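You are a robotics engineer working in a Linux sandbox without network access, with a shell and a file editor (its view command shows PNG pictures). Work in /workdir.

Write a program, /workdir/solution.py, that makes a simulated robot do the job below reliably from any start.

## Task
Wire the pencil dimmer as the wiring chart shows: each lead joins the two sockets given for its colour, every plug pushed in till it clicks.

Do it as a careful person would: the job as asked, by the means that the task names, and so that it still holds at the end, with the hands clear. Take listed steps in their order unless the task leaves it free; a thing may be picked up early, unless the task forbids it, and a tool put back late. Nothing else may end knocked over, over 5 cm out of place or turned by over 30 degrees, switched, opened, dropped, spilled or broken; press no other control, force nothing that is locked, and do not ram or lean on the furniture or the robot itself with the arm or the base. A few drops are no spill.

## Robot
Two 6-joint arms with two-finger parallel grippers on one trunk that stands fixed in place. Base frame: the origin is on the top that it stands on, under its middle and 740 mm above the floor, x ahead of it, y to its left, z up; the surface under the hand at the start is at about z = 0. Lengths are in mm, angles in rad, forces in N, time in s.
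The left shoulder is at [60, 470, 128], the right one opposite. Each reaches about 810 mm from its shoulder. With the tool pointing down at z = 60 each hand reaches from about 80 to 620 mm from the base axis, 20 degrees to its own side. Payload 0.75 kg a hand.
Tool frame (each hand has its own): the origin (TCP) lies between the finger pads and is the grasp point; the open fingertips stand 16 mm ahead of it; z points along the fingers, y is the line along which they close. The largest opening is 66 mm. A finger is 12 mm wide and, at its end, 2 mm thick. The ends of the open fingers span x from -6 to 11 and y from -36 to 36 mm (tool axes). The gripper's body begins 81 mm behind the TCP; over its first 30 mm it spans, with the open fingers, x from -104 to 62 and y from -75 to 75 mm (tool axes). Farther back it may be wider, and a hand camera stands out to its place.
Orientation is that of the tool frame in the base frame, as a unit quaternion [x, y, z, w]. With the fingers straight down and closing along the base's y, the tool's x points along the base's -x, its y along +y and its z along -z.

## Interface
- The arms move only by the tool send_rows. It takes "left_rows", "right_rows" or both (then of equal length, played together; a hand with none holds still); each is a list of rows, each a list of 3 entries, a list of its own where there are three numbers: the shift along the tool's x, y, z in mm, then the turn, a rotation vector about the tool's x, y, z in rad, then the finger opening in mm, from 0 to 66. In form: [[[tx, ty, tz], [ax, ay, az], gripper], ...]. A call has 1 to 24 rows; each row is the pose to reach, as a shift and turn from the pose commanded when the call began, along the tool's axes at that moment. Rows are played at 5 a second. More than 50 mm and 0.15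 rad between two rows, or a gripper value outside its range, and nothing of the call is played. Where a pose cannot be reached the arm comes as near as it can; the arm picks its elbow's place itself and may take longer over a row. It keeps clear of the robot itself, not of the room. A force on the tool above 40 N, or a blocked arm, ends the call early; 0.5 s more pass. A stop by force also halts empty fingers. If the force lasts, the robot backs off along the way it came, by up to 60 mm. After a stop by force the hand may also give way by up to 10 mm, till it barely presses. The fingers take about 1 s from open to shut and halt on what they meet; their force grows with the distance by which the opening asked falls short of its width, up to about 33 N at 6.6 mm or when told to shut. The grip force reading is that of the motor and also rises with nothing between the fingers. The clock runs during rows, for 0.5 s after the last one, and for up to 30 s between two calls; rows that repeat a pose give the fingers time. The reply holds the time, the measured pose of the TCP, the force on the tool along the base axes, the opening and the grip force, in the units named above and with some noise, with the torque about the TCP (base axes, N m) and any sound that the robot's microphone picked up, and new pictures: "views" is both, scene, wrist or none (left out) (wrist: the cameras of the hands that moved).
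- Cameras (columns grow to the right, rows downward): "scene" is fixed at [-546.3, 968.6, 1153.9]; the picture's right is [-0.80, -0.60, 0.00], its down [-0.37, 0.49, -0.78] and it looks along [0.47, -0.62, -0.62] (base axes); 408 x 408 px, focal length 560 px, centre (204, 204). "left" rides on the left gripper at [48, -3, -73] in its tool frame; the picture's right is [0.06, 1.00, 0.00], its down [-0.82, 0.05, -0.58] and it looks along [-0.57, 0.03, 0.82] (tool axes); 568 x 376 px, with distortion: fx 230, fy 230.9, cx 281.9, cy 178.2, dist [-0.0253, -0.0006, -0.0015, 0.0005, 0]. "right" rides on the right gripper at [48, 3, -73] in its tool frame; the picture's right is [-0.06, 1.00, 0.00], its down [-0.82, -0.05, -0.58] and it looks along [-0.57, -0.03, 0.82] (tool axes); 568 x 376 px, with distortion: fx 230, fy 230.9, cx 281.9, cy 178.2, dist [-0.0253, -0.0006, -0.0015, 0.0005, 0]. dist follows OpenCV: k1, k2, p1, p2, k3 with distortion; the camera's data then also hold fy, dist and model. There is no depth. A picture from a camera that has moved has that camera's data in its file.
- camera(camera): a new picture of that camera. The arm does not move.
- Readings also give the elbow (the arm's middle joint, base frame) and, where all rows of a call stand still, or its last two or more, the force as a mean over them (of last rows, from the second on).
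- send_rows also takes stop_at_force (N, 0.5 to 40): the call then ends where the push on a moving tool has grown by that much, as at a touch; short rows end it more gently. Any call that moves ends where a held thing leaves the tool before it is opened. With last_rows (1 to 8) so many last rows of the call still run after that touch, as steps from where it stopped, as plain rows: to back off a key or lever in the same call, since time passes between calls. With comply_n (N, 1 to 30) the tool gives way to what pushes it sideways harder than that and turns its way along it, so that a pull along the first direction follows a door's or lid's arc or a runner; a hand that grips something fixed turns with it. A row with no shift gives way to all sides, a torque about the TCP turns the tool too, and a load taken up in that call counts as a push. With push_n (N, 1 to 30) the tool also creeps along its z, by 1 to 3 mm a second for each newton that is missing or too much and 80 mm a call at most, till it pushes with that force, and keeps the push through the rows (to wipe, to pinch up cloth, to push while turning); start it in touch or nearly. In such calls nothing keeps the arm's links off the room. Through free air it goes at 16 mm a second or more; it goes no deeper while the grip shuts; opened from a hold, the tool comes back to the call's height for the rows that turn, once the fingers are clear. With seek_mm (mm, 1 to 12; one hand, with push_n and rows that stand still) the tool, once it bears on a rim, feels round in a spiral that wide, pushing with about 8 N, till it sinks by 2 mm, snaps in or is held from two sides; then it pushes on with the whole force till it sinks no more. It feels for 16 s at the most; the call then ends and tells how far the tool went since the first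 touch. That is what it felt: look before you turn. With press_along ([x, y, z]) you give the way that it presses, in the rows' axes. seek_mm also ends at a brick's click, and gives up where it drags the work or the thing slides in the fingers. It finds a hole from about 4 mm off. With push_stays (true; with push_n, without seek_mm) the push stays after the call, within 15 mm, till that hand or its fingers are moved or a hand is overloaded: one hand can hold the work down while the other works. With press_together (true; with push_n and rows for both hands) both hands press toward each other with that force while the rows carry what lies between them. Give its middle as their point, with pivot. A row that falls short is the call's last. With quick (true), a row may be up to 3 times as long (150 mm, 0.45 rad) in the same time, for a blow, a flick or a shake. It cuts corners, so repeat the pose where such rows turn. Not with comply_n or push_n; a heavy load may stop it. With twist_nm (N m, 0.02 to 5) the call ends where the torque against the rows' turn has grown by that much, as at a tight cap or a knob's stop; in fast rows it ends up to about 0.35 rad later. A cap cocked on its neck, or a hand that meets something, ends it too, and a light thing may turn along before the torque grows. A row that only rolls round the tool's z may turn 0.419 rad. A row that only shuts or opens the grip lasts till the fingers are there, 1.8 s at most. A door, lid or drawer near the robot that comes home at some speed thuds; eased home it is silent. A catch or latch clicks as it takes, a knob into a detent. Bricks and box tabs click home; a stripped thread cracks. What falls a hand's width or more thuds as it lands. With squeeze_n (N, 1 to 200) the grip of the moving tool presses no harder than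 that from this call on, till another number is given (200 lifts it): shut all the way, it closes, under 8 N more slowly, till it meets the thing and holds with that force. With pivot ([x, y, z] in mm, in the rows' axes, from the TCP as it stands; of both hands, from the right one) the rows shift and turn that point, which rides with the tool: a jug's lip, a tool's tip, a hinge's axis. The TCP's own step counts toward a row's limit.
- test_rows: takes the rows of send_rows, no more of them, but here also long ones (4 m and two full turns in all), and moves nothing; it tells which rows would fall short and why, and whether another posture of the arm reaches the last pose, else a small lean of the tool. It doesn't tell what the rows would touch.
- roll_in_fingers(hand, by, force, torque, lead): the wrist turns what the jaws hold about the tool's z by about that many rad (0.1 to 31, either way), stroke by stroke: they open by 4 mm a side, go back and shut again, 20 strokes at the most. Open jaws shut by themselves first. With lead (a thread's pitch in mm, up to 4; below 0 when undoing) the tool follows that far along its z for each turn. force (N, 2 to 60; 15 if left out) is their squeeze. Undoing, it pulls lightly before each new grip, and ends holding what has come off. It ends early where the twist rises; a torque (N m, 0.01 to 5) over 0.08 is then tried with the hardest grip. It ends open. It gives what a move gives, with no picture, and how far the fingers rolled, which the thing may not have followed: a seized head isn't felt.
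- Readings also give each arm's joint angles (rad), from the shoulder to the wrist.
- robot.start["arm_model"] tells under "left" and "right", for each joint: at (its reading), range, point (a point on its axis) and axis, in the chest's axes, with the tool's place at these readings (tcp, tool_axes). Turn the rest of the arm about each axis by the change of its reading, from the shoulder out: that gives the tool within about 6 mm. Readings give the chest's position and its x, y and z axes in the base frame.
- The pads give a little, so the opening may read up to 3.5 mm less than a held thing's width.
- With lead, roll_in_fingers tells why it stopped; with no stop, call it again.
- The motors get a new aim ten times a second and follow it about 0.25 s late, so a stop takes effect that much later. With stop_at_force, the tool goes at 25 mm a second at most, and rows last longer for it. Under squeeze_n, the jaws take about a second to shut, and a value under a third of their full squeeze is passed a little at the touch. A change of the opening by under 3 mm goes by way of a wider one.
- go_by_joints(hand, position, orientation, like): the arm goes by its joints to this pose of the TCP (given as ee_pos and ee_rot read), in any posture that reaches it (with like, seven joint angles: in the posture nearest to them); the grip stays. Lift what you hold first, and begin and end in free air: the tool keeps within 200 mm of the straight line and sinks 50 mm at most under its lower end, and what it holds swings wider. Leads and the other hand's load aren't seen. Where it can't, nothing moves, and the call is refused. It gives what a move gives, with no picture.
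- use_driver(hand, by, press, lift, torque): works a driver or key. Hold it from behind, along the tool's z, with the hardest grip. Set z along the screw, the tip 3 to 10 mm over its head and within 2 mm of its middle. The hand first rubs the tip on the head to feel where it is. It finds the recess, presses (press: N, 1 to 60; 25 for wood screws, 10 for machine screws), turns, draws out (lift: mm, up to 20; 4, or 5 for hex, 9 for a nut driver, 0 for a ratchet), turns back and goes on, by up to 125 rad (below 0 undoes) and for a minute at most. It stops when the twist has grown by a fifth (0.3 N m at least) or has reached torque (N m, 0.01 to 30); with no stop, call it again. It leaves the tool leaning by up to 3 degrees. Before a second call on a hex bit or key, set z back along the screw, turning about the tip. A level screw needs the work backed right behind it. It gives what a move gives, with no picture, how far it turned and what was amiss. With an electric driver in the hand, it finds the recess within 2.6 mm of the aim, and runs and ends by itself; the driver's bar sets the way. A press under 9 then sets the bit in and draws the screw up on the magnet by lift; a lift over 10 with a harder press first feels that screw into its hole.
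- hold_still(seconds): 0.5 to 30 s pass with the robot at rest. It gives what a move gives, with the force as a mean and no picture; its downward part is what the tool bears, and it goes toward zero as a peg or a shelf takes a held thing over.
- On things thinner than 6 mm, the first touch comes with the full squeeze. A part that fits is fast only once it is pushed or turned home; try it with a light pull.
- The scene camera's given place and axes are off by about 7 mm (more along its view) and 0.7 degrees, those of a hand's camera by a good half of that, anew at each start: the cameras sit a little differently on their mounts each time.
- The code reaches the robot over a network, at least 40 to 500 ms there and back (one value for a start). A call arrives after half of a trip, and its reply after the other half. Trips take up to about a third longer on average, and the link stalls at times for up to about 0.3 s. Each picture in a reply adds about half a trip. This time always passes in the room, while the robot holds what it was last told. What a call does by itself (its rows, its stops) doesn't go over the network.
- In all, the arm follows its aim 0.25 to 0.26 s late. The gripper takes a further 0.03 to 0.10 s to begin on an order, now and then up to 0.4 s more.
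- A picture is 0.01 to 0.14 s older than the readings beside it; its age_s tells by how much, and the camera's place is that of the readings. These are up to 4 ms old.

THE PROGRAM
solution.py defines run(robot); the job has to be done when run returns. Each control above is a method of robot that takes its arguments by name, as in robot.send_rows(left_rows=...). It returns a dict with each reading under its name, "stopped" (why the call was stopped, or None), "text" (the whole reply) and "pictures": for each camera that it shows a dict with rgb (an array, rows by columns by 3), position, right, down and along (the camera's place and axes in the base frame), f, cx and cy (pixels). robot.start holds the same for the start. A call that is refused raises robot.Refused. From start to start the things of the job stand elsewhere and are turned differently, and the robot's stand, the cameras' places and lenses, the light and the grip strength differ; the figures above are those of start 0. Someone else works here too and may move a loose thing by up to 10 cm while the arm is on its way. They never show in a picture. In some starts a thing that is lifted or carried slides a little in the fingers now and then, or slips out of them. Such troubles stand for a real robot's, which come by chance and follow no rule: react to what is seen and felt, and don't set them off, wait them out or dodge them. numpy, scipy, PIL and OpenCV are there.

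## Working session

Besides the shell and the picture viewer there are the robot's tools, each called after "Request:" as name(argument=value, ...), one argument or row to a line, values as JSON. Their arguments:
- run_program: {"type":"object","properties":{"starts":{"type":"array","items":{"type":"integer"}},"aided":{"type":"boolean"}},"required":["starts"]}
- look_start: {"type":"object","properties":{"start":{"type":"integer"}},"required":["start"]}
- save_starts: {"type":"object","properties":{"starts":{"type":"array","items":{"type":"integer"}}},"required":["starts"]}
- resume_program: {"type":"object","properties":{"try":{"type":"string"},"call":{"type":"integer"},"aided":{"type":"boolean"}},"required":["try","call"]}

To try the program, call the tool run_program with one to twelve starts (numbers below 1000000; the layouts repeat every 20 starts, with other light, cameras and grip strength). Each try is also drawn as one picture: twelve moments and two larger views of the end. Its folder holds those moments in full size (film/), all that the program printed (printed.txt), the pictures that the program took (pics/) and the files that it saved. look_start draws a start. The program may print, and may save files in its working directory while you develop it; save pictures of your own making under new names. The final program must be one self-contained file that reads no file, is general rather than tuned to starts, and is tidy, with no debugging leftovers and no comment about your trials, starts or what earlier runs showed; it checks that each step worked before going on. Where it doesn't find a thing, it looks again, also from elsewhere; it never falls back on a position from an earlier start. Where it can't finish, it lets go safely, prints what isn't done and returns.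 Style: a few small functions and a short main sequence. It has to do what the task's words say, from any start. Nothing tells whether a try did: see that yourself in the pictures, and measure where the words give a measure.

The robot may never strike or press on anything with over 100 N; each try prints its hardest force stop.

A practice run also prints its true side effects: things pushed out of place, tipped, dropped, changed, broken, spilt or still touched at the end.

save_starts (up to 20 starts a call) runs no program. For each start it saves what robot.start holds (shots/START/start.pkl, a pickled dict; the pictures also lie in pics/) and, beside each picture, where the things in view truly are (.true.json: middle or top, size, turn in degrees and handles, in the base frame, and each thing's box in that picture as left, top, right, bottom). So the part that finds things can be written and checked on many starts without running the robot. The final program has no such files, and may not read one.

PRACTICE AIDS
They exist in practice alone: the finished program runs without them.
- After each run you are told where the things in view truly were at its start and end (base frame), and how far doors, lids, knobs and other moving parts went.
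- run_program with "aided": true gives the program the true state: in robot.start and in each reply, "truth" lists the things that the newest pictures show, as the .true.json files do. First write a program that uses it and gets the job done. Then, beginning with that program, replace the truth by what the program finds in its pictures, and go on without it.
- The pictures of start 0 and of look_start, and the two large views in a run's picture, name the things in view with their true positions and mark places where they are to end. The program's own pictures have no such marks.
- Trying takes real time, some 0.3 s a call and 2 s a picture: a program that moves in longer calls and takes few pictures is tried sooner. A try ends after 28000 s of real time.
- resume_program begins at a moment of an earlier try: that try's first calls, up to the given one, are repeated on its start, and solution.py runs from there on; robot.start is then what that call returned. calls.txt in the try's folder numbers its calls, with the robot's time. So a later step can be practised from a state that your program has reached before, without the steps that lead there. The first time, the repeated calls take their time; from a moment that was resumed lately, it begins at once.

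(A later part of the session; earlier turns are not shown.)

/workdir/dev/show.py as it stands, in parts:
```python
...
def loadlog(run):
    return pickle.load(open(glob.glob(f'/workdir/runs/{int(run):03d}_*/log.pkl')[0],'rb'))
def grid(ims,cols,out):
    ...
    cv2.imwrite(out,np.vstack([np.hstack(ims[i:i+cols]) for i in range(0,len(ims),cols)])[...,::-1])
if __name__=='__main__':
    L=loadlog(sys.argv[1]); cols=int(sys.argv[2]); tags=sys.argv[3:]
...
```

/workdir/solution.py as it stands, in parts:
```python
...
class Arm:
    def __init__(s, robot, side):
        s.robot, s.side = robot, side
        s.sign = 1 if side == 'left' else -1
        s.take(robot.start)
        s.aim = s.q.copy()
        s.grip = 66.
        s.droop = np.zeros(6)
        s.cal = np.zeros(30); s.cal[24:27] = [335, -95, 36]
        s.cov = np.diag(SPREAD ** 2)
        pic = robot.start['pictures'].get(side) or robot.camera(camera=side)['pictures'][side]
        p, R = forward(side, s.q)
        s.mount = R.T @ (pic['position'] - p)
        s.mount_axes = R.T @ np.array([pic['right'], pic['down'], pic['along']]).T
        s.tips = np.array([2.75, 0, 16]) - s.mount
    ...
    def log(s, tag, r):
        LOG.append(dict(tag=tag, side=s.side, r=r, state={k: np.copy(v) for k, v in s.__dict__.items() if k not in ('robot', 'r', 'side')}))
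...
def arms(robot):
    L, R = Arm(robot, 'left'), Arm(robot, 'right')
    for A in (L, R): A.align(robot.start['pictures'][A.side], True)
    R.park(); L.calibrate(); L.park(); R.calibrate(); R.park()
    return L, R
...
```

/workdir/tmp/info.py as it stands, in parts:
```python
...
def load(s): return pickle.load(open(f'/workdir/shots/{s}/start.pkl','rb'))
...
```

View /workdir/tmp/v.png

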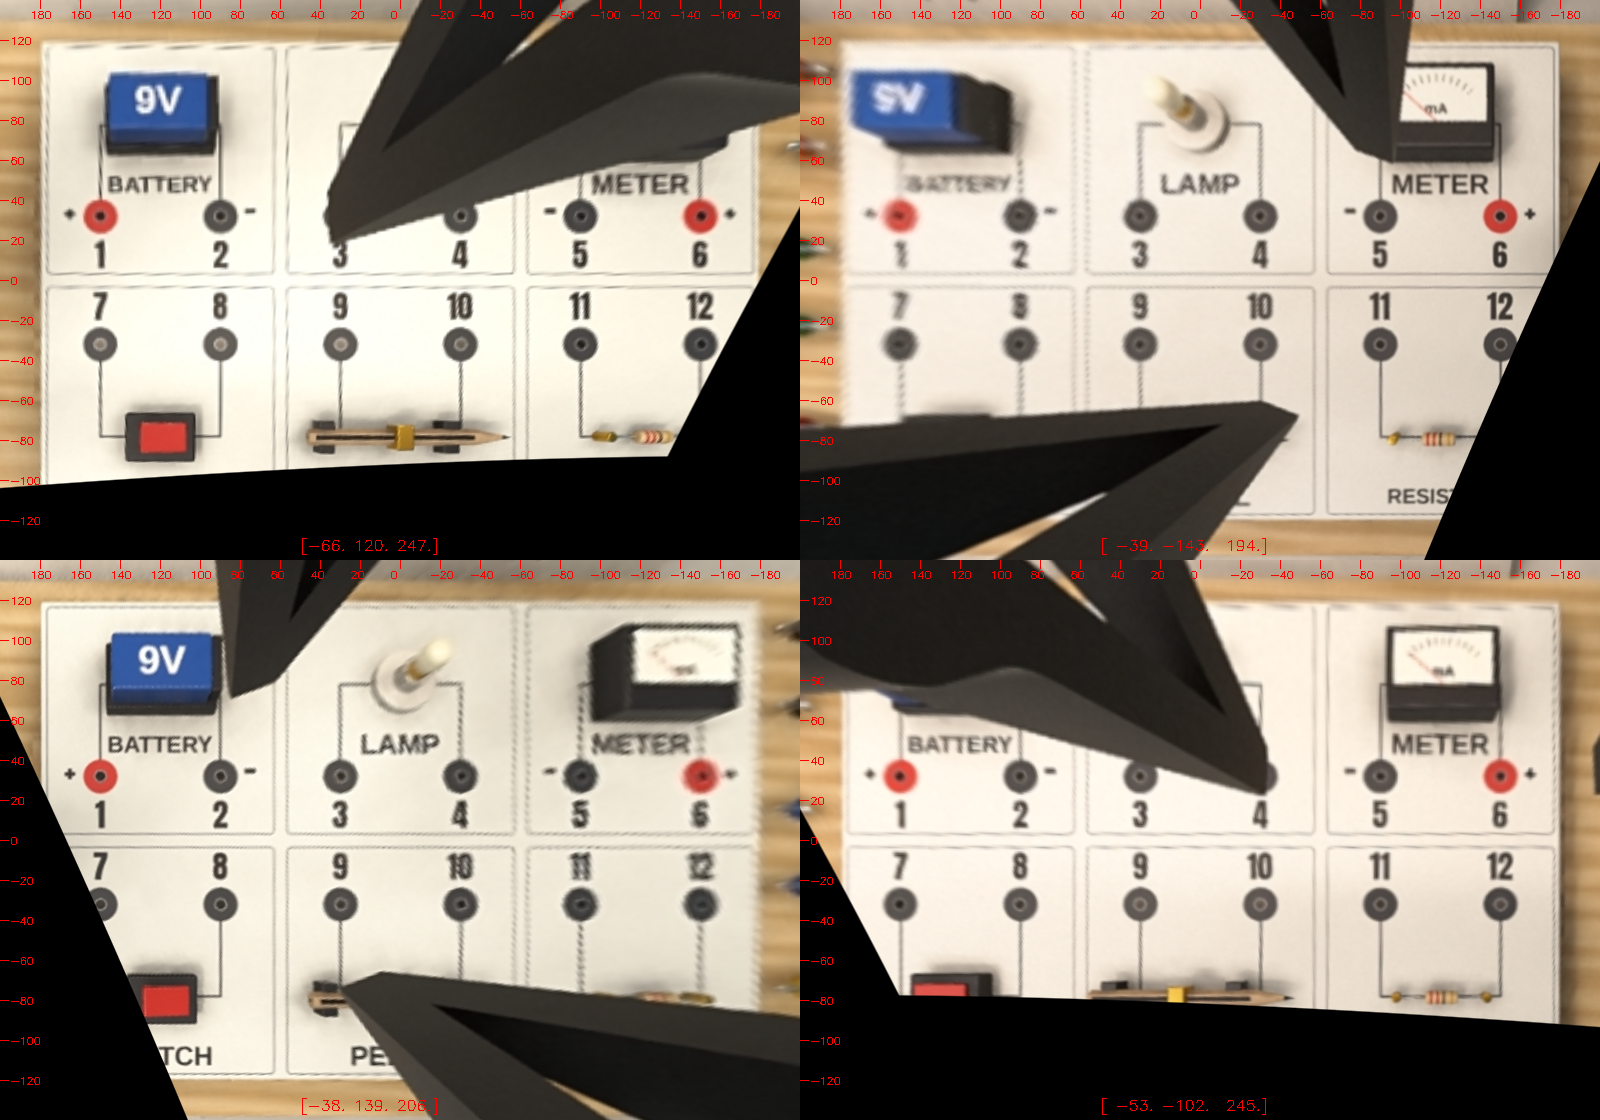

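```bash
cd /workdir && cat > src/a_arm.py <<'E'
"""Wires the pencil dimmer with two arms.

Places are in mm in the panel's frame: its origin is the middle of the panel's top, its axes run like the base's.
"""
import itertools

import cv2
import numpy as np
from scipy.spatial.transform import Rotation

UP = np.array([0., 0., 1.])

# The arms.
SHOULDER = {'left': np.array([60., 470., 128.]), 'right': np.array([60., -470., 128.])}
UPPER_ARM, FOREARM, WRIST_TO_TCP = np.array([59.55, 0., 300.]), 300., 199.8
LIMITS = np.array([[-3.054, 3.054], [-1.815, 1.221], [.3, 3.106], [-3.054, 3.054], [0., 2.199], [-3.054, 3.054]])
STICTION = np.array([.003, .012, .009, .004, .005, .004])

# What each arm learns from its pictures, and how far off each value may be beforehand.
ZERO, SAG, PLAY, CAMERA_SHIFT, CAMERA_TURN, PANEL_PLACE, PANEL_TURN = map(slice, (0, 6, 12, 18, 21, 24, 27), (6, 12, 18, 21, 24, 27, 30))
SPREAD = np.r_[[.03] * 3, [.05] * 3, 1e-6, .004, .008, [.02] * 3, [.0015] * 3, [.005] * 3, [4] * 3, [.007] * 3, 60, 60, 2, .006, .006, .1]

# The kit.
SOCKETS = np.array([[x, y, 0.] for x in (32, -32) for y in (150, 90, 30, -30, -90, -150)])
RED_SOCKETS = np.isin(np.arange(12), (0, 5))


class Setback(Exception):
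    """A step has not worked."""


# ---------------------------------------------------------------- geometry

def unit(v):
    return v / np.linalg.norm(v, axis=-1, keepdims=True)


def rotation(vector):
    return cv2.Rodrigues(np.asarray(vector, float))[0]


def rotation_vector(matrix):
    return Rotation.from_matrix(matrix).as_rotvec()


def leaning(heading, tilt):
    """Hand axes with the fingers tilted from straight down toward a heading (degrees), the camera below them."""
    return rotation([0, 0, np.radians(heading)]) @ rotation([0, np.pi - np.radians(tilt), 0])


def links(side, q):
    """Elbow, wrist, hand axes and joint axes in the base frame."""
    waist = rotation([0, 0, q[0]])
    elbow = SHOULDER[side] + waist @ rotation([0, q[1], 0]) @ UPPER_ARM
    forearm = waist @ rotation([0, q[1] + q[2], 0]) @ rotation([0, 0, q[3]])
    hand = forearm @ rotation([0, q[4], 0]) @ rotation([0, 0, q[5]])
    axes = np.array([UP, waist[:, 1], waist[:, 1], forearm[:, 2], forearm[:, 1], hand[:, 2]])
    return elbow, elbow + FOREARM * forearm[:, 2], hand, axes


def forward(side, q):
    _, wrist, hand, _ = links(side, q)
    return wrist + WRIST_TO_TCP * hand[:, 2], hand


def inverse(side, place, axes):
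    wrist = place - WRIST_TO_TCP * axes[:, 2] - SHOULDER[side]
    upper, crank = np.linalg.norm(UPPER_ARM), np.arctan2(UPPER_ARM[0], UPPER_ARM[2])
    bend = np.arccos(np.clip((wrist @ wrist - upper ** 2 - FOREARM ** 2) / (2 * upper * FOREARM), -1, 1))
    waist = np.arctan2(wrist[1], wrist[0])
    lean = np.arctan2(np.hypot(*wrist[:2]), wrist[2]) - np.arctan2(FOREARM * np.sin(bend), upper + FOREARM * np.cos(bend))
    m = (rotation([0, 0, waist]) @ rotation([0, lean + bend, 0])).T @ axes
    return np.array([waist, lean - crank, bend + crank,
                     np.arctan2(m[1, 2], m[0, 2]), np.arccos(np.clip(m[2, 2], -1, 1)), np.arctan2(m[2, 1], -m[2, 0])])


def weight_torques(side, q):
    """What the hand's weight loads each joint with, in N m."""
    elbow, wrist, hand, axes = links(side, q)
    pivots = np.array([SHOULDER[side], SHOULDER[side], elbow, wrist, wrist, wrist])
    return .007 * np.sum(np.cross(UP, wrist + hand @ [-15, 0, 95] - pivots) * axes, axis=1)


def slack(q):
    """How far a posture is from the nearest joint limit."""
    return min((q - LIMITS[:, 0]).min(), (LIMITS[:, 1] - q).min())


# ---------------------------------------------------------------- pictures

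class View:
    """A picture with its camera's place and axes."""

    def __init__(self, picture, place, axes):
        self.rgb, self.place, self.axes = picture['rgb'], place, axes
        self.lens = np.array([[picture['f'], 0, picture['cx']], [0, picture.get('fy', picture['f']), picture['cy']], [0, 0, 1.]])
        self.dist = np.array(picture.get('dist', np.zeros(5)), float)

    def pixels(self, points):
        seen = (np.asarray(points, float) - self.place) @ self.axes
        x, y = (np.clip(seen[..., i] / np.maximum(seen[..., 2], 1e-3), -2, 2) for i in (0, 1))
        k1, k2, p1, p2, k3 = self.dist
        r = x * x + y * y
        gain = 1 + r * (k1 + r * (k2 + r * k3)) + 2 * p1 * y + 2 * p2 * x
        return np.stack([x * gain + p2 * r, y * gain + p1 * r], -1) * self.lens.diagonal()[:2] + self.lens[:2, 2]

    def rays(self, pixels):
        flat = cv2.undistortPoints(np.array(pixels, float).reshape(-1, 1, 2), self.lens, self.dist)[:, 0]
        return unit(np.c_[flat, np.ones(len(flat))]) @ self.axes.T

    def on_level(self, pixels, z):
        rays = self.rays(pixels)
        return self.place + rays * (z - self.place[2]) / np.minimum(rays[:, 2:], -1e-3)

    def sample(self, points, image=None):
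        return cv2.remap(self.rgb if image is None else image, self.pixels(points).astype(np.float32), None, cv2.INTER_LINEAR)


def outlines(mask):
    return cv2.findContours(mask.astype(np.uint8), cv2.RETR_LIST, cv2.CHAIN_APPROX_NONE)[0]


def find_discs(view):
    """Column, row and redness of whatever looks like an empty socket."""
    green = view.rgb[..., 1].astype(np.float32)
    paper = cv2.morphologyEx(cv2.GaussianBlur(green, (0, 0), 1), cv2.MORPH_CLOSE, np.ones((55, 55)))
    dark = (cv2.resize(green / (paper + 1), None, fx=2, fy=2) < .66).astype(np.uint8)
    for outline in outlines(dark):
        if cv2.contourArea(outline) < 700:
            cv2.drawContours(dark, [outline], -1, 1, -1)
    discs = []
    for outline in outlines(cv2.morphologyEx(dark, cv2.MORPH_OPEN, cv2.getStructuringElement(cv2.MORPH_ELLIPSE, (9, 9)))):
        if 100 < cv2.contourArea(outline) < 12000:
            rim = view.on_level((outline[:, 0] + .5) / 2 - .5, 0)[:, :2].astype(np.float32)
            (x, y), (short, long), _ = cv2.fitEllipse(rim)
            if max(12, .7 * long) < short and long < 23 and abs(cv2.contourArea(rim) / (np.pi * short * long / 4) - 1) < .025:
                r, g, _ = view.sample([[[x + dx, y + dy, 0] for dx in (-4, 4) for dy in (-4, 4)]])[0].mean(0)
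                discs.append([*view.pixels([x, y, 0]), r > 1.5 * g])
    return np.array(discs).reshape(-1, 3)


def find_sockets(view, doubt):
    """Places and pixels of the sockets in a view that may be off by `doubt` mm."""
    discs = find_discs(view)
    if not len(discs):
        return [], []
    seen, grid = view.on_level(discs[:, :2], 0) @ [1, 1j, 0], SOCKETS @ [1, 1j, 0]
    trials = [seen]
    for (a, b), (i, j) in itertools.product(itertools.combinations(seen, 2), itertools.permutations(grid, 2)):
        turn = (i - j) / (a - b + 1e-9)
        if abs(i - a) < doubt and abs(abs(turn) - 1) < .15 and abs(np.angle(turn)) < .3:
            trials.append((seen - a) * turn + i)
    gaps = abs(grid[:, None] - np.array(trials)[:, None]) + 99 * (RED_SOCKETS[:, None] != discs[:, 2])
    scores = np.exp(-(gaps.min(2) / 8) ** 2).sum(1)
    scores[0] += 1.5
    gaps = gaps[scores.argmax()]
    found = gaps.min(1) < 10
    return SOCKETS[found], discs[gaps.argmin(1)[found], :2]


def fingertip_corners(views):
    """Pixels of the four corners of the open fingertips, which alone are dark in every view."""
    origin = np.array([130, 70])
    grey = np.max([cv2.GaussianBlur(v.rgb.mean(2, dtype=np.float32), (0, 0), .6) for v in views], 0)
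    grey = cv2.resize(grey[origin[1]:230, origin[0]:440], None, fx=4, fy=4)
    fingers = sorted(outlines(grey < np.percentile(grey, [8, 70]).mean()), key=cv2.contourArea)[-2:]
    fingers = sorted(((f[:, 0] + .5) / 4 - .5 + origin for f in fingers), key=lambda f: f[:, 0].mean())
    corners = []
    for rim, inward in zip(fingers, (1, -1)):
        rim = np.roll(rim, 250 - np.argmax(rim @ [inward, -1]), 0)[:500]
        along = np.linalg.norm(rim - rim[250], axis=1) * np.sign((rim - rim[250]) @ [inward, 1])
        edges = []
        for low, high in ((26, 48), (3, 15), (-30, -6)):
            dx, dy, x, y = cv2.fitLine(rim[(low < along) & (along < high)].astype(np.float32), cv2.DIST_HUBER, 0, .01, .01).ravel()
            edges.append(np.cross([x, y, 1], [dx, dy, 0]))
        corners += [c[:2] / c[2] for c in np.cross(edges[:2], edges[1:])]
    return np.array(corners)


# ---------------------------------------------------------------- arms

class Arm:
    """An arm that calibrates itself against the sockets. Its hand's place is the middle of the fingertips."""

    def __init__(self, robot, side):
        self.robot, self.side, self.sign = robot, side, 1 if side == 'left' else -1
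        self.read(robot.start)
        self.aim, self.opening, self.droop = self.q, 66., np.zeros(6)
        self.held = None
        self.model, self.doubt = np.zeros(len(SPREAD)), np.diag(SPREAD ** 2)
        self.model[PANEL_PLACE] = 335, -95, 36
        picture = robot.start['pictures'][side]
        place, axes = forward(side, self.q)
        self.mount = axes.T @ (picture['position'] - place)
        self.mount_axes = axes.T @ np.transpose([picture['right'], picture['down'], picture['along']])
        self.tips = np.array([2.75, 0, 16]) - self.mount
        self.learn(picture, 150)

    def read(self, reply):
        axes = Rotation.from_quat(reply[self.side + '_ee_rot']).as_matrix()
        self.q = inverse(self.side, np.array(reply[self.side + '_ee_pos']), axes)
        self.width = reply[self.side + '_grip_width']

    def joint_errors(self, q, model):
        return model[ZERO] + model[SAG] * weight_torques(self.side, q) + model[PLAY]

    def eye(self, model):
        """The camera's true place and the hand's true axes."""
        place, axes = forward(self.side, self.q + self.joint_errors(self.q, model))
        to_panel = rotation(model[PANEL_TURN]).T
        return to_panel @ (place + axes @ (self.mount + model[CAMERA_SHIFT]) - model[PANEL_PLACE]), to_panel @ axes

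    def hand(self):
        place, axes = self.eye(self.model)
        return place + axes @ self.tips, axes

    def joints(self, place, axes):
        """The joint readings at which the hand truly has this pose."""
        to_base = rotation(self.model[PANEL_TURN])
        tcp = place - axes @ (self.tips + self.mount + self.model[CAMERA_SHIFT])
        q = inverse(self.side, to_base @ tcp + self.model[PANEL_PLACE], to_base @ axes)
        return q - self.joint_errors(q - self.model[ZERO], self.model)

    def view(self, picture, model):
        place, axes = self.eye(model)
        return View(picture, place, axes @ rotation(model[CAMERA_TURN]) @ self.mount_axes)

    def learn(self, picture, doubt):
        """Updates the model from the sockets in a picture (iterated Kalman filter)."""
        sockets, pixels = find_sockets(self.view(picture, self.model), doubt)
        if not len(sockets):
            return
        self.model[PLAY] *= .7
        self.doubt[PLAY] *= .7
        self.doubt[:, PLAY] *= .7
        self.doubt[PLAY, PLAY] += np.diag(.5 * SPREAD[PLAY] ** 2)
        model = self.model
        for step in range(5):
            trials = [model, *(model + np.diag(SPREAD / 1000))]
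            miss, *others = [(self.view(picture, m).pixels(sockets) - pixels).ravel() for m in trials]
            slope = (others - miss).T * 1000 / SPREAD
            noise = .06 + np.repeat((miss.reshape(-1, 2) ** 2).sum(1), 2) if step > 1 else np.ones(len(miss))
            gain = self.doubt @ slope.T @ np.linalg.inv(slope @ self.doubt @ slope.T + np.diag(noise))
            model = self.model + gain @ (slope @ (model - self.model) - miss)
        self.model, self.doubt = model, self.doubt - gain @ slope @ self.doubt
        self.doubt = (self.doubt + self.doubt.T) / 2

    def look(self, doubt=28):
        picture = self.robot.camera(camera=self.side)['pictures'][self.side]
        axes = np.transpose([picture['right'], picture['down'], picture['along']]) @ self.mount_axes.T
        self.q = inverse(self.side, picture['position'] - axes @ self.mount, axes)
        self.learn(picture, doubt)
        return self.view(picture, self.model)

    def calibrate(self):
        """Looks at the sockets from several sides, then measures where the fingertips are."""
        views = []
        for place, heading, tilt in (([-20, 100, 150], 0, -5), ([-20, 100, 110], -70, 0), ([-90, 100, 90], -10, 30),
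                                     ([0, 150, 90], 20, -25), ([0, 190, 90], 80, -40)):
            place, axes = np.multiply(place, [1., self.sign, 1]), leaning(self.sign * heading, tilt)
            nearer = (place + [-3 * k, self.sign * 10 * k, 0] for k in range(15))
            self.go(next((p for p in nearer if slack(self.joints(p, axes)) > .25), place), axes)
            views.append(self.look(28 if views else 150))
        rays = views[-1].rays(fingertip_corners(views)) @ self.hand()[1]
        rays /= rays[:, 2:]
        self.tips = rays.mean(0) * self.width / (rays[2:, 1] - rays[:2, 1]).mean()

    def park(self):
        swing({self: inverse(self.side, np.array([300., self.sign * 330, 220]), leaning(0, 0))})

    def go(self, place, axes):
        return swing({self: self.joints(place, axes)})

    def nudge(self, place, axes, touching=False):
        """A fine move: each joint is aimed past its goal by what friction and weight take."""
        goal = self.joints(place, axes)
        way = np.clip((goal - self.q) / .002, -1, 1)
        reply = swing({self: goal + self.droop + STICTION * way})
        if not touching:
            self.droop = self.droop + .4 * (abs(way) == 1) * np.clip(goal - self.q, -.008, .008)
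        return reply

    def grip(self, opening):
        self.opening = opening
        play({self: [self.aim]})


def rows_for(arm, start, path):
    place, axes = forward(arm.side, start)
    poses = (forward(arm.side, q) for q in path)
    return [[(axes.T @ (p - place)).tolist(), rotation_vector(axes.T @ a).tolist(), float(arm.opening)] for p, a in poses]


def play(paths, **options):
    """Sends one or both arms through lists of postures."""
    rows = {arm.side + '_rows': rows_for(arm, arm.aim, path) for arm, path in paths.items()}
    reply = next(iter(paths)).robot.send_rows(**rows, **options)
    for arm, path in paths.items():
        arm.read(reply)
        arm.aim = arm.q if reply['stopped'] else path[-1]
    return reply


def swing(goals):
    """Moves one or both arms to postures, all joints evenly."""
    if min(map(slack, goals.values())) < .01:
        raise Setback('a pose is out of reach')
    count = 1
    for arm, goal in goals.items():
        fine = np.linspace(arm.aim, goal, 11)
        for a, b in zip(fine, fine[1:]):
            shift, turn, _ = rows_for(arm, a, [b])[0]
            count = max(count, int(10 * max(np.linalg.norm(shift) / 40, np.linalg.norm(turn) / .125, abs(b - a).max() / .25)) + 1)
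    paths = {arm: np.linspace(arm.aim, goal, count + 1)[1:] for arm, goal in goals.items()}
    for part in np.array_split(np.arange(count), (count + 19) // 20):
        reply = play({arm: path[part] for arm, path in paths.items()})
        if reply['stopped']:
            raise Setback(reply['stopped'])
    return reply
E
cat > src/debug.py <<'E'


# ================= development only
import pickle, base64, sys, time, traceback
np.set_printoptions(precision=1, suppress=True, linewidth=200)
cv2.setNumThreads(1)
ARMS, LAST, NCALL = {}, {}, [0]
def note(*a):
    with open('notes.txt', 'a') as f: f.write(' '.join(str(x) for x in a) + '\n')
def caller():
    f, out = sys._getframe(2), []
    while f and f.f_code.co_name != 'run':
        if f.f_code.co_name not in ('play', 'swing', '<lambda>', '<listcomp>', '_look', 'call', 'w', '_play'): out.append(f.f_code.co_name)
        f = f.f_back
    return '.'.join(out[::-1][-3:])
def snapshot(r, **kw):
    r = dict(r); r.pop('arm_model', None)
    r['pictures'] = {c: {**p, 'rgb': cv2.imencode('.png', p['rgb'])[1]} for c, p in r.get('pictures', {}).items()}
    st = {s: {k: (tuple(v) if isinstance(v, tuple) else v) for k, v in a.__dict__.items() if k not in ('robot', 'other')} for s, a in ARMS.items()}
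    with open('log.pkl', 'ab') as f: pickle.dump(dict(n=NCALL[0], r=r, state=st, **kw), f)
class Spy:
    def __init__(s, robot): s.robot, s.start, s.Refused = robot, robot.start, robot.Refused
    def __getattr__(s, name):
        def call(**kw):
            NCALL[0] += 1
            r = LAST['r'] = getattr(s.robot, name)(**kw)
            return r
        return call
_play0, _look0, _init0 = play, Arm.look, Arm.__init__
def play(paths, **kw):
    r = _play0(paths, **kw); tag = caller()
    extra = [l for l in r['text'].split('\n') if not l.startswith(('time_s', 'left_', 'right_', 'chest', 'left joints', 'right joints', 'stops so far'))]
    for a in paths:
        note(NCALL[0], tag, a.side[0].upper(), r['time_s'], a.hand()[0], 'lag', np.round((a.aim - a.q) * 1000).astype(int), 'F', np.round(r.get(a.side + '_mean force', r[a.side + '_force'])).astype(int), 'w', a.width, *extra)
    snapshot(r, tag=tag)
    return r
def _look(a, *k, **kw):
    before = a.hand()[0]; v = _look0(a, *k, **kw); tag = caller()
    note(NCALL[0], tag, 'LOOK', a.side[0].upper(), 'moved', a.hand()[0] - before)
    v.n, v.truth = NCALL[0], LAST['r'].get('truth')
    snapshot(LAST['r'], tag=tag, side=a.side)
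    return v
def _init(a, robot, side):
    if STATE: a.__dict__.update(pickle.loads(base64.b64decode(STATE))[side]); a.robot = robot
    else: _init0(a, robot, side)
    ARMS[side] = a
Arm.look, Arm.__init__ = _look, _init
if 'STATE' not in globals(): STATE = None
else:
    NCALL[0] = CALL0
    Arm.calibrate = lambda a: None
_run0 = run
def run(robot):
    t = time.process_time()
    try: _run0(Spy(robot))
    except Exception: note(traceback.format_exc()); print('EXC', traceback.format_exc()[-300:])
    note('cpu', time.process_time() - t)
def panel_of(truth):
    nom = {'red': (-98, 1), 'green': (0, 1), 'orange': (98, 1), 'yellow': (-98, -1), 'blue': (0, -1), 'black': (98, -1)}
    a, b = [], []
    for c, (x, s) in nom.items():
        P = [t['centre'] for t in truth if t['name'] == c + ' banana plug']
        if len(P) == 2: a.append(x + 241.4j * s); b.append(np.mean(P, 0) @ [1, 1j, 0])
    a, b = np.array(a), np.array(b); k = np.vdot(a - a.mean(), b - b.mean()); k /= abs(k); o = b.mean() - k * a.mean()
    return np.array([o.real, o.imag, 36]), rotation([0, 0, np.angle(k)])
def true_plugs(truth, colour, panel):
    lead = [t for t in truth if t['name'] == colour + ' patch lead']
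    out = []
    for t in truth:
        if t['name'] == colour + ' banana plug':
            c = np.array(t['centre']); ax = -UP
            if lead:
                k = np.array(lead[0]['corners']); d = abs(np.linalg.norm(k - c, axis=1) - 27)
                if d.min() < 3: ax = unit(c - k[d.argmin()])
            out.append(((c - panel[0]) @ panel[1], ax @ panel[1], t['tilt']))
    return out
E
cat > dev/mk2.py <<'E'
"""mk2.py a.py,b.py [rundir call]"""
import sys,pickle,base64
sys.path.insert(0,'/workdir/dev')
from logs import *
src=''
for f in sys.argv[1].split(','):
    if f=='debug' and len(sys.argv)>2:
        e=[e for e in loadlog(sys.argv[2]) if e['n']<=int(sys.argv[3])][-1]
        src+=f"\nSTATE = {base64.b64encode(pickle.dumps(e['state']))!r}\nCALL0 = {sys.argv[3]}\n"
    src+=open(f'/workdir/src/{f}.py').read()
open('/workdir/solution.py','w').write(src)
compile(src,'s','exec')
E
cat > dev/logs.py <<'E'
import sys,pickle,cv2,numpy as np,glob,types
def rundir(run):
    a,_,b=str(run).partition(':')
    return glob.glob(f'/workdir/runs/{int(a):03d}_start{b or "*"}')[0]
def loadlog(run):
    out=[]
    with open(rundir(run)+'/log.pkl','rb') as f:
        while True:
            try: out.append(pickle.load(f))
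            except EOFError: return out
def module(files):
    m=types.ModuleType('m'); exec(compile(''.join(open(f'/workdir/src/{f}.py').read() for f in files.split(',')),'m','exec'),m.__dict__); return m
def arm_of(e,m,side=None):
    a=m.Arm.__new__(m.Arm); a.__dict__.update(pickle.loads(pickle.dumps(e['state'][side or e['side']]))); return a
def pic_of(e):
    p=dict(e['r']['pictures'][e['side']]); p['rgb']=cv2.imdecode(p['rgb'],1); return p
def view_of(e,m):
    a=arm_of(e,m); v=a.view(pic_of(e),a.model); v.n=e['n']; return v
def grid(ims,cols,out='/workdir/tmp/v.png'):
    h=max(i.shape[0] for i in ims);w=max(i.shape[1] for i in ims)
    ims=[cv2.copyMakeBorder(i,0,h-i.shape[0],0,w-i.shape[1],0) for i in ims]
    while len(ims)%cols: ims.append(np.zeros_like(ims[0]))
    cv2.imwrite(out,np.vstack([np.hstack(ims[i:i+cols]) for i in range(0,len(ims),cols)])[...,::-1])
if __name__=='__main__':
    L=loadlog(sys.argv[1]); cols=int(sys.argv[2]); sc=float(sys.argv[3]); tags=sys.argv[4:]
    ims=[]
    for e in L:
        def hit(t):
            if '-' in t: a,b=map(int,t.split('-')); return a<=e['n']<=b
            return t==str(e['n']) or (not t.isdigit() and t in e['tag'])
        if 'side' in e and (not tags or any(map(hit,tags))):
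            im=cv2.resize(pic_of(e)['rgb'][::-1,::-1].copy(),None,fx=sc,fy=sc,interpolation=cv2.INTER_AREA)
            cv2.putText(im,f"{e['n']} {e['tag'][-24:]} {e['side'][0]}",(5,15),0,0.45,(0,255,255),1); ims.append(im)
    grid(ims,cols); print(len(ims))
E
cat > src/x1.py <<'E'


HAND = np.array([[x, s * y, z] for s in (1, -1) for x, y, z in (
    (5, 17, 0), (11, 0, -25), (11, 25, -25), (16, 0, -50), (16, 17, -50), (16, 35, -50), (22, 0, -78), (22, 20, -78), (22, 37, -78),
    (15, 25, -97), (15, 50, -97), (15, 75, -97), (15, 75, -135), (40, 12, -86), (56, 12, -86), (59, 12, -108), (35, 25, -140), (35, 25, -180),
    (-42, 75, -97), (-75, 21, -100), (-107, 21, -112))], float)
def clearance(place, axes, taken):
    boxes = [(-78, 0, 12, 150, 16), (78, 0, 18, 150, 30)] + [(*SOCKETS[s, :2], 6, 6, 58) for s in taken]
    boxes = np.array(boxes)[:, None]
    pts = place + HAND @ axes.T
    return np.maximum((abs(pts[:, :2] - boxes[..., :2]) - boxes[..., 2:4]).max(2), pts[:, 2] - boxes[..., 4]).min()
def upright(arm, heading):
    tip, axis = arm.held
    return leaning(heading, np.degrees(np.arctan2(axis[0], axis[2])))
def seat_pose(arm, s, taken):
    def merit(h):
        R = upright(arm, h); p = SOCKETS[s] - R @ arm.held[0]
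        return min(clearance(p - 16 * UP, R, taken), 14, 40 * min(slack(arm.joints(p + z * UP, R)) for z in (-16, 60))) - abs(h + 30 * arm.sign) / 50
    h = max(range(-90, 91, 5), key=merit); note('PLAN', s + 1, h, merit(h))
    R = upright(arm, h)
    return SOCKETS[s] - R @ arm.held[0], R
def grasp_frame(axis, alpha, side):
    side = unit(side - axis * (side @ axis)); a = np.radians(alpha)
    z = np.cos(a) * axis - np.sin(a) * side; x = np.sin(a) * axis + np.cos(a) * side
    return np.column_stack([x, np.cross(z, x), z])
def see(arm, colour, guess):
    v = arm.look()
    P = true_plugs(v.truth, colour, PANEL)
    note('  TRUTH', [(c, np.round(a, 2).tolist(), t) for c, a, t in P])
    return min(P, key=lambda p: np.linalg.norm(p[0] - guess))[:2] if P else (guess, -UP)
def shut(arm, c, ax):
    arm.grip(0); h, R = arm.hand()
    arm.held = (R.T @ (c + 25.5 * ax - h) * [1, 0, 1], unit(R.T @ ax * [1, 0, 1]))
def pick(arm, colour, c, ax):
    R = grasp_frame(ax, 48, UP); arm.opening = 30
    arm.go(c + UP * 110, grasp_frame(ax, 70, UP)); c, ax = see(arm, colour, c)
    R = grasp_frame(ax, 48, UP)
    arm.go(c + UP * 40, R); c, ax = see(arm, colour, c)
    R = grasp_frame(ax, 48, UP); p = c - 3 * ax - .5 * UP
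    for z in (20, 8, 2, 0): arm.nudge(p + UP * z, R)
    shut(arm, c, ax); see(arm, colour, c)
    arm.go(p + UP * 150, R)
def take(arm, colour, c, wire=False):
    h = -50 * arm.sign; arm.opening = 66
    R = leaning(h, 72 if wire else 53); back = -unit(R[:, 2] * [1, 1, 0])
    arm.go(c + 100 * back + 45 * UP, leaning(h, 45))
    for s in (1, -1):
        arm.go(c + 45 * back + 40 * UP + 50 * s * R[:, 1], leaning(h, 45))
        for k in range(3): c2, ax = see(arm, colour, c)
    c = c2
    up = 65 if wire else 5
    arm.go(c + up * UP + 25 * back, R); c, ax = see(arm, colour, c)
    p = c - up * ax + 5 * R[:, 2]
    for d in (10, 2, 0): arm.nudge(p + d * back, R)
    c, ax = see(arm, colour, c)
    shut(arm, c, ax); see(arm, colour, c)
    return c
def insert(arm, colour, p, R):
    arm.go(p + 25 * UP, R); c, ax = see(arm, colour, p)
    h, Rh = arm.hand(); note('  tip err', c + 25.5 * ax - (h + Rh @ arm.held[0]))
    for z in (14, 8, 3, 0): arm.nudge(p + UP * z, R)
    for z in (-4, -8): arm.nudge(p + UP * z, R, True)
    text = ''
    if arm.hand()[0][2] > p[2] - 4:
        text = play({arm: [arm.aim] * 2}, seek_mm=6, push_n=20, press_along=(forward(arm.side, arm.aim)[1].T @ -UP).tolist())['text']
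    p = np.r_[arm.hand()[0][:2], p[2]]
    for z in (-15, -20, -24, -28, -32):
        if 'snap' in text: break
        text = arm.nudge(p + UP * z, R, True)['text']
    swing({arm: arm.q}); arm.grip(30)
    arm.go(p - R[:, 2] * 60, R); see(arm, colour, p)
    arm.go(p - R[:, 2] * 120 + 40 * UP, R)
    arm.go([-100, 95 + arm.sign * 230, 170], leaning(-40 * arm.sign, 25))
def do_lead(L, Rr, colour, sockets, x, near, taken):
    far = L if near is Rr else Rr
    pick(near, colour, np.array([x, near.sign * 241.4, -18]), np.array([0., -near.sign, 0]))
    mine, other = sorted(sockets, key=lambda s: (-near.sign * SOCKETS[s, 1], SOCKETS[s, 0]))
    same = near.sign * SOCKETS[other, 1] > 0
    H = np.array([-110., 60, 330])
    near.go([x - 30, near.sign * 230, 320], upright(near, -70 * near.sign))
    near.go(H, upright(near, -50 * near.sign))
    c = take(far, colour, H - 230 * UP + 20 * unit(near.hand()[1][:, 2] * [1, 1, 0]), same)
    near.go(H + [0, near.sign * 130, -90], upright(near, -40 * near.sign))
    p, R = seat_pose(near, mine, taken)
    if same:
        wait = (np.array([-120, SOCKETS[mine, 1] - near.sign * 130, 150]), leaning(-60 * far.sign, 72))
    else:
        p2, R2 = seat_pose(far, other, taken + [mine]); wait = (p2 + [0, far.sign * 30, 80], R2)
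    swing({near: near.joints(p + 80 * UP, R), far: far.joints(*wait)})
    see(far, colour, c)
    insert(near, colour, p, R); taken.append(mine)
    if same:
        take(near, colour, far.hand()[0] - 65 * UP)
        far.grip(66); far.go(wait[0] - 100 * wait[1][:, 2], wait[1]); far.go([-100, 95 + far.sign * 230, 170], leaning(-40 * far.sign, 25))
        far = near
        p2, R2 = seat_pose(far, other, taken); far.go(p2 + 80 * UP, R2)
    insert(far, colour, p2, R2); taken.append(other)
    see(Rr, colour, c)
def run(robot):
    global PANEL
    PANEL = panel_of(robot.start['truth']); note('PANEL', PANEL[0], rotation_vector(PANEL[1])[2])
    L, R = Arm(robot, 'left'), Arm(robot, 'right')
    R.park(); L.calibrate(); L.park(); R.calibrate(); R.park()
    taken = []
    for colour, sockets, x, near in (('orange', (2, 4), 77, L), ('black', (1, 3), 77, R), ('green', (8, 10), -21, L), ('yellow', (7, 9), -77, R), ('red', (0, 6), -77, L), ('blue', (5, 11), -21, R)):
        do_lead(L, R, colour, sockets, x, near, taken)
E
cat > tmp/t2.py <<'E'
import sys; sys.path.insert(0,'dev')
from logs import *
m=module('a_arm,x1'); m.note=print
np.set_printoptions(precision=2,suppress=True)
def arm(side,y):
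    a=m.Arm.__new__(m.Arm); a.side=side; a.sign=1 if side=='left' else -1; a.model=np.zeros(30); a.model[24:27]=335,y,36; a.mount=np.array([48,0,-73.]); a.tips=np.array([2.75,0,16])-a.mount
    al=np.radians(53); ax=np.array([np.sin(al),0,np.cos(al)]); a.held=(ax*30.5-[0,0,5],ax); return a
for y in (-45,-95,-145):
    L,R=arm('left',y),arm('right',y); taken=[]
    for s in (2,4,3,1,8,10,9,7,6,0,11,5):
        m.seat_pose(L if m.SOCKETS[s,1]>0 else R,s,taken); taken.append(s)
    for A in (L,R):
        H=np.array([-110.,60,330]); h=-50*A.sign
        print(A.side,A.joints(H,m.leaning(h,48)),A.joints(H-[0,0,225],m.leaning(h,53)),A.joints(H-[0,0,165],m.leaning(h,72)),A.joints(np.array([47,A.sign*230,320]),m.leaning(-70*A.sign,48)),A.joints(np.array([-120,-A.sign*20,150]),m.leaning(-60*A.sign,72)),sep='\n  ')
E
python3 tmp/t2.py
```

```text
PLAN 3 -40 13.167452291870664
PLAN 5 65 11.476867960143824
PLAN 4 35 10.419797633394355
PLAN 2 -40 11.998007280609356
PLAN 9 0 10.807324544381595
PLAN 11 0 10.807324544381595
PLAN 10 0 10.807324544381595
PLAN 8 0 10.807324544381595
PLAN 7 -75 13.1
PLAN 1 -65 11.476867960143824
PLAN 12 75 13.1
PLAN 6 60 12.185516918426439
left
  [-1.38 -0.03  1.32  0.42  1.12 -0.55]
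  [-1.4   0.04  2.07  1.18  0.45 -1.48]
  [-1.46 -0.04  2.18  1.87  0.58 -2.12]
  [-0.47 -0.17  1.51 -0.58  1.19  0.8 ]
  [-1.42  0.16  1.97  2.1   0.42 -2.27]
right
  [ 1.4   0.08  1.19 -0.42  1.15  0.55]
  [ 1.42  0.12  1.95 -1.13  0.47  1.43]
  [ 1.47  0.05  2.07 -1.83  0.59  2.08]
  [ 0.17 -0.26  1.6   0.72  1.36 -1.04]
  [ 1.38 -0.09  2.3  -2.31  0.43  2.47]
PLAN 3 -40 13.167452291870664
PLAN 5 60 12.185516918426439
PLAN 4 35 10.419797633394355
PLAN 2 -40 13.058291725054833
PLAN 9 0 10.807324544381595
PLAN 11 0 10.807324544381595
PLAN 10 0 10.807324544381595
PLAN 8 0 10.807324544381595
PLAN 7 -80 13.0
PLAN 1 -70 10.888642590952866
PLAN 12 75 13.1
PLAN 6 60 12.185516918426439
left
  [-1.41  0.15  1.09  0.42  1.17 -0.55]
  [-1.42  0.18  1.87  1.09  0.49 -1.39]
  [-1.47  0.1   1.99  1.8   0.59 -2.05]
  [-0.61 -0.08  1.42 -0.5   1.12  0.67]
  [-1.44  0.3   1.76  1.94  0.4  -2.09]
right
  [ 1.37 -0.1   1.4  -0.41  1.1   0.54]
  [ 1.39 -0.02  2.14 -1.2   0.44  1.5 ]
  [ 1.45 -0.1   2.25 -1.89  0.58  2.14]
  [-0.01 -0.27  1.61  0.78  1.49 -1.17]
  [ 1.33 -0.25  2.46 -2.4   0.41  2.53]
PLAN 3 -40 13.167452291870664
PLAN 5 55 13.009957279715877
PLAN 4 -35 9.219797633394354
PLAN 2 -40 13.167452291870664
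PLAN 9 -5 8.814402926713981
PLAN 11 0 10.807324544381595
PLAN 10 0 10.807324544381595
PLAN 8 0 10.807324544381595
PLAN 7 -80 13.0
PLAN 1 -75 10.424556500711637
PLAN 12 75 13.1
PLAN 6 60 12.185516918426439
left
  [-1.43  0.38  0.75  0.42  1.28 -0.52]
  [-1.44  0.33  1.65  0.99  0.54 -1.28]
  [-1.49  0.25  1.79  1.7   0.59 -1.94]
  [-0.72  0.02  1.29 -0.41  1.09  0.55]
  [-1.46  0.45  1.52  1.71  0.39 -1.86]
right
  [ 1.34 -0.26  1.56 -0.38  1.09  0.51]
  [ 1.36 -0.17  2.31 -1.24  0.4   1.51]
  [ 1.42 -0.26  2.41 -1.92  0.56  2.16]
  [-0.2  -0.26  1.6   0.83  1.62 -1.3 ]
  [ 1.27 -0.43  2.6  -2.49  0.35  2.59]
```

```bash
cd /workdir && sed -i 's/h = max(range(-90, 91, 5), key=merit)/h = max(-arm.sign * np.arange(-10, 91, 5), key=merit)/' src/x1.py && python3 dev/mk2.py a_arm,x1,debug
```

```text
(no output)
```

Request:
run_program(
  starts=[0,5,6,13],
  aided=true,
)

```text
start 0: the program ran to its end; ended at 239 s after 207 calls; force stops 1, the hardest at 40 N; side effects: green patch a is still touched; green patch b is still touched; picture: runs/010_start0/film.png
truly, at the start (base frame, mm): red patch lead middle [237.0, 240.0, 15.0]; red banana plug middle [216.0, 146.0, 18.0], turned 178.0 degrees; red banana plug middle [258.0, 146.0, 18.0], turned 178.0 degrees; yellow patch lead middle [237.0, -430.0, 15.0]; yellow banana plug middle [216.0, -336.0, 18.0], turned 178.0 degrees; yellow banana plug middle [258.0, -336.0, 18.0], turned 178.0 degrees; green patch lead middle [335.0, 240.0, 15.0]; green banana plug middle [314.0, 146.0, 18.0], turned 178.0 degrees; green banana plug middle [356.0, 146.0, 18.0], turned 178.0 degrees; blue patch lead middle [335.0, -430.0, 15.0]; blue banana plug middle [314.0, -336.0, 18.0], turned 178.0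 degrees; blue banana plug middle [356.0, -336.0, 18.0], turned 178.0 degrees; orange patch lead middle [433.0, 240.0, 15.0]; orange banana plug middle [412.0, 146.0, 18.0], turned 178.0 degrees; orange banana plug middle [454.0, 146.0, 18.0], turned 178.0 degrees; black patch lead middle [433.0, -430.0, 15.0]
truly, at the end (base frame, mm): red patch lead middle [237.0, 240.0, 15.0]; red banana plug middle [216.0, 146.0, 18.0], turned 178.0 degrees; yellow patch lead middle [237.0, -430.0, 15.0]; yellow banana plug middle [216.0, -337.0, 18.0], turned 179.0 degrees; yellow banana plug middle [258.0, -337.0, 18.0], turned 179.0 degrees; green patch lead middle [327.0, -136.0, 145.0]; green banana plug middle [294.0, -83.0, 128.0], turned -180.0 degrees; green banana plug middle [303.0, -228.0, 125.0], turned -24.0 degrees; blue patch lead middle [335.0, -430.0, 15.0]; blue banana plug middle [356.0, -337.0, 18.0], turned 179.0 degrees; orange patch lead middle [401.0, -120.0, 68.0]; orange banana plug middle [367.0, -65.0, 49.0], turned 139.0 degrees; orange banana plug middle [367.0, -185.0, 51.0], turned 8.0 degrees; black patch lead middle [365.0, -178.0, 60.0]; black banana plug middle [367.0, -125.0, 51.0], turned 31.0 degrees; black banana plug middle [258.0, -152.0, 42.0], turned -107.0 degrees
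EXC + STICTION * way})
  File "solution.py", line 318, in swing
    raise Setback(reply['stopped'])
<run_path>.Setback: stopped in row 1 (left hand): the force on the tool passed its limit at 40 N (the readings are from after the stop) (hand on the other arm); the commanded pose is now the measured one

start 5: the program ran to its end; ended at 112 s after 94 calls; force stops 0; side effects: none; picture: runs/010_start5/film.png
truly, at the start (base frame, mm): red patch lead middle [237.0, 290.0, 15.0]; red banana plug middle [216.0, 196.0, 18.0], turned 178.0 degrees; red banana plug middle [258.0, 196.0, 18.0], turned 178.0 degrees; yellow patch lead middle [237.0, -380.0, 15.0]; yellow banana plug middle [216.0, -286.0, 18.0], turned 178.0 degrees; yellow banana plug middle [258.0, -286.0, 18.0], turned 178.0 degrees; green patch lead middle [335.0, 290.0, 15.0]; green banana plug middle [314.0, 196.0, 18.0], turned 178.0 degrees; green banana plug middle [356.0, 196.0, 18.0], turned 178.0 degrees; blue patch lead middle [335.0, -380.0, 15.0]; blue banana plug middle [314.0, -286.0, 18.0], turned 178.0 degrees; blue banana plug middle [356.0, -286.0, 18.0], turned 178.0 degrees; orange patch lead middle [433.0, 290.0, 15.0]; orange banana plug middle [412.0, 196.0, 18.0], turned 178.0 degrees; orange banana plug middle [454.0, 196.0, 18.0], turned 178.0 degrees; black patch lead middle [433.0, -380.0, 15.0]
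truly, at the end (base frame, mm): red patch lead middle [237.0, 290.0, 15.0]; red banana plug middle [216.0, 197.0, 18.0], turned 180.0 degrees; red banana plug middle [258.0, 197.0, 18.0], turned 180.0 degrees; yellow patch lead middle [237.0, -380.0, 15.0]; yellow banana plug middle [216.0, -286.0, 18.0], turned 174.0 degrees; yellow banana plug middle [258.0, -286.0, 18.0], turned 174.0 degrees; green patch lead middle [335.0, 290.0, 15.0]; green banana plug middle [314.0, 197.0, 18.0], turned 180.0 degrees; green banana plug middle [356.0, 197.0, 18.0], turned 180.0 degrees; blue patch lead middle [335.0, -380.0, 15.0]; blue banana plug middle [314.0, -286.0, 18.0], turned 174.0 degrees; blue banana plug middle [356.0, -286.0, 18.0], turned 174.0 degrees; orange patch lead middle [386.0, -78.0, 68.0]; orange banana plug middle [367.0, -15.0, 46.0], turned 140.0 degrees; orange banana plug middle [367.0, -135.0, 50.0], turned 21.0 degrees; black patch lead middle [433.0, -380.0, 15.0]
solution.py:35: RuntimeWarning: invalid value encountered in divide
  return v / np.linalg.norm(v, axis=-1, keepdims=True)
  r = _umath_linalg.det(a, signature=signature)
EXC ~~^^^^^^^^^^^^^^^^^^^^^^^^
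    raise LinAlgError("SVD did not converge")
numpy.linalg.LinAlgError: SVD did not converge

start 6: the program ran to its end; ended at 580 s after 441 calls; force stops 1, the hardest at 40 N; side effects: blue patch a is still touched; blue patch is still touched; picture: runs/010_start6/film.png
truly, at the start (base frame, mm): red patch lead middle [237.0, 190.0, 15.0]; red banana plug middle [216.0, 96.0, 18.0], turned 178.0 degrees; red banana plug middle [258.0, 96.0, 18.0], turned 178.0 degrees; yellow patch lead middle [237.0, -480.0, 15.0]; yellow banana plug middle [216.0, -386.0, 18.0], turned 178.0 degrees; yellow banana plug middle [258.0, -386.0, 18.0], turned 178.0 degrees; green patch lead middle [335.0, 190.0, 15.0]; green banana plug middle [314.0, 96.0, 18.0], turned 178.0 degrees; green banana plug middle [356.0, 96.0, 18.0], turned 178.0 degrees; blue patch lead middle [335.0, -480.0, 15.0]; blue banana plug middle [314.0, -386.0, 18.0], turned 178.0 degrees; blue banana plug middle [356.0, -386.0, 18.0], turned 178.0 degrees; orange patch lead middle [433.0, 190.0, 15.0]; orange banana plug middle [412.0, 96.0, 18.0], turned 178.0 degrees; orange banana plug middle [454.0, 96.0, 18.0], turned 178.0 degrees; black patch lead middle [433.0, -480.0, 15.0]
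truly, at the end (base frame, mm): red patch lead middle [371.0, 16.0, 88.0]; yellow patch lead middle [347.0, -121.0, 85.0]; green patch lead middle [329.0, -179.0, 69.0]; blue patch lead middle [266.0, -209.0, 147.0]; blue banana plug middle [305.0, -293.0, 48.0], turned 68.0 degrees; blue banana plug middle [217.0, -164.0, 127.0], turned -66.0 degrees; orange patch lead middle [402.0, -171.0, 67.0]; orange banana plug middle [368.0, -115.0, 50.0], turned 133.0 degrees; orange banana plug middle [368.0, -235.0, 50.0], turned 10.0 degrees; black patch lead middle [390.0, -199.0, 53.0]; black banana plug middle [368.0, -175.0, 47.0], turned 25.0 degrees; black banana plug middle [285.0, -209.0, 42.0], turned -86.0 degrees; dimmer panel middle [336.0, -145.0, 38.0], turned -90.0 degrees; beige work board middle [335.0, -145.0, 9.0], turned -90.0 degrees; wiring chart middle [582.0, -95.0, 133.0], turned -90.0 degrees; orange t-shirt middle [359.0, -691.0, 39.0], its own corners (two of the hem, then the upper outer ends) [[419.0, -667.0, 5.0], [368.0, -714.0, 5.0], [251.0, -681.0, 5.0], [334.0, -652.0, 5.0]], the middle of its top edge [343.0, -669.0, 80.0], 17% lying open
EXC elf: goal + self.droop + STICTION * way})
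  File "solution.py", line 318, in swing
    raise Setback(reply['stopped'])
<run_path>.Setback: stopped in row 1 (right hand): the force on the tool passed its limit at 40 N (the readings are from after the stop); the commanded pose is now the measured one

start 13: the program ran to its end; ended at 117 s after 94 calls; force stops 0; side effects: none; picture: runs/010_start13/film.png
truly, at the start (base frame, mm): red patch lead middle [237.0, 240.0, 15.0]; red banana plug middle [216.0, 146.0, 18.0], turned 178.0 degrees; red banana plug middle [258.0, 146.0, 18.0], turned 178.0 degrees; yellow patch lead middle [237.0, -430.0, 15.0]; yellow banana plug middle [216.0, -336.0, 18.0], turned 178.0 degrees; yellow banana plug middle [258.0, -336.0, 18.0], turned 178.0 degrees; green patch lead middle [335.0, 240.0, 15.0]; green banana plug middle [314.0, 146.0, 18.0], turned 178.0 degrees; green banana plug middle [356.0, 146.0, 18.0], turned 178.0 degrees; blue patch lead middle [335.0, -430.0, 15.0]; blue banana plug middle [314.0, -336.0, 18.0], turned 178.0 degrees; blue banana plug middle [356.0, -336.0, 18.0], turned 178.0 degrees; orange patch lead middle [433.0, 240.0, 15.0]; orange banana plug middle [412.0, 146.0, 18.0], turned 178.0 degrees; orange banana plug middle [454.0, 146.0, 18.0], turned 178.0 degrees; black patch lead middle [433.0, -430.0, 15.0]
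truly, at the end (base frame, mm): red patch lead middle [237.0, 240.0, 15.0]; red banana plug middle [216.0, 146.0, 18.0], turned 178.0 degrees; red banana plug middle [258.0, 146.0, 18.0], turned 178.0 degrees; yellow patch lead middle [237.0, -430.0, 15.0]; yellow banana plug middle [216.0, -337.0, 18.0], turned 3.0 degrees; yellow banana plug middle [258.0, -337.0, 18.0], turned 3.0 degrees; green patch lead middle [335.0, 240.0, 15.0]; green banana plug middle [314.0, 146.0, 18.0], turned 178.0 degrees; green banana plug middle [356.0, 146.0, 18.0], turned 178.0 degrees; blue patch lead middle [335.0, -430.0, 15.0]; blue banana plug middle [314.0, -337.0, 18.0], turned 0.0 degrees; blue banana plug middle [356.0, -337.0, 18.0], turned 0.0 degrees; orange patch lead middle [401.0, -120.0, 66.0]; orange banana plug middle [367.0, -65.0, 50.0], turned 133.0 degrees; orange banana plug middle [367.0, -185.0, 46.0], turned 15.0 degrees; black patch lead middle [433.0, -430.0, 15.0]
solution.py:35: RuntimeWarning: invalid value encountered in divide
  return v / np.linalg.norm(v, axis=-1, keepdims=True)
  r = _umath_linalg.det(a, signature=signature)
EXC ~~^^^^^^^^^^^^^^^^^^^^^^^^
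    raise LinAlgError("SVD did not converge")
numpy.linalg.LinAlgError: SVD did not converge
```

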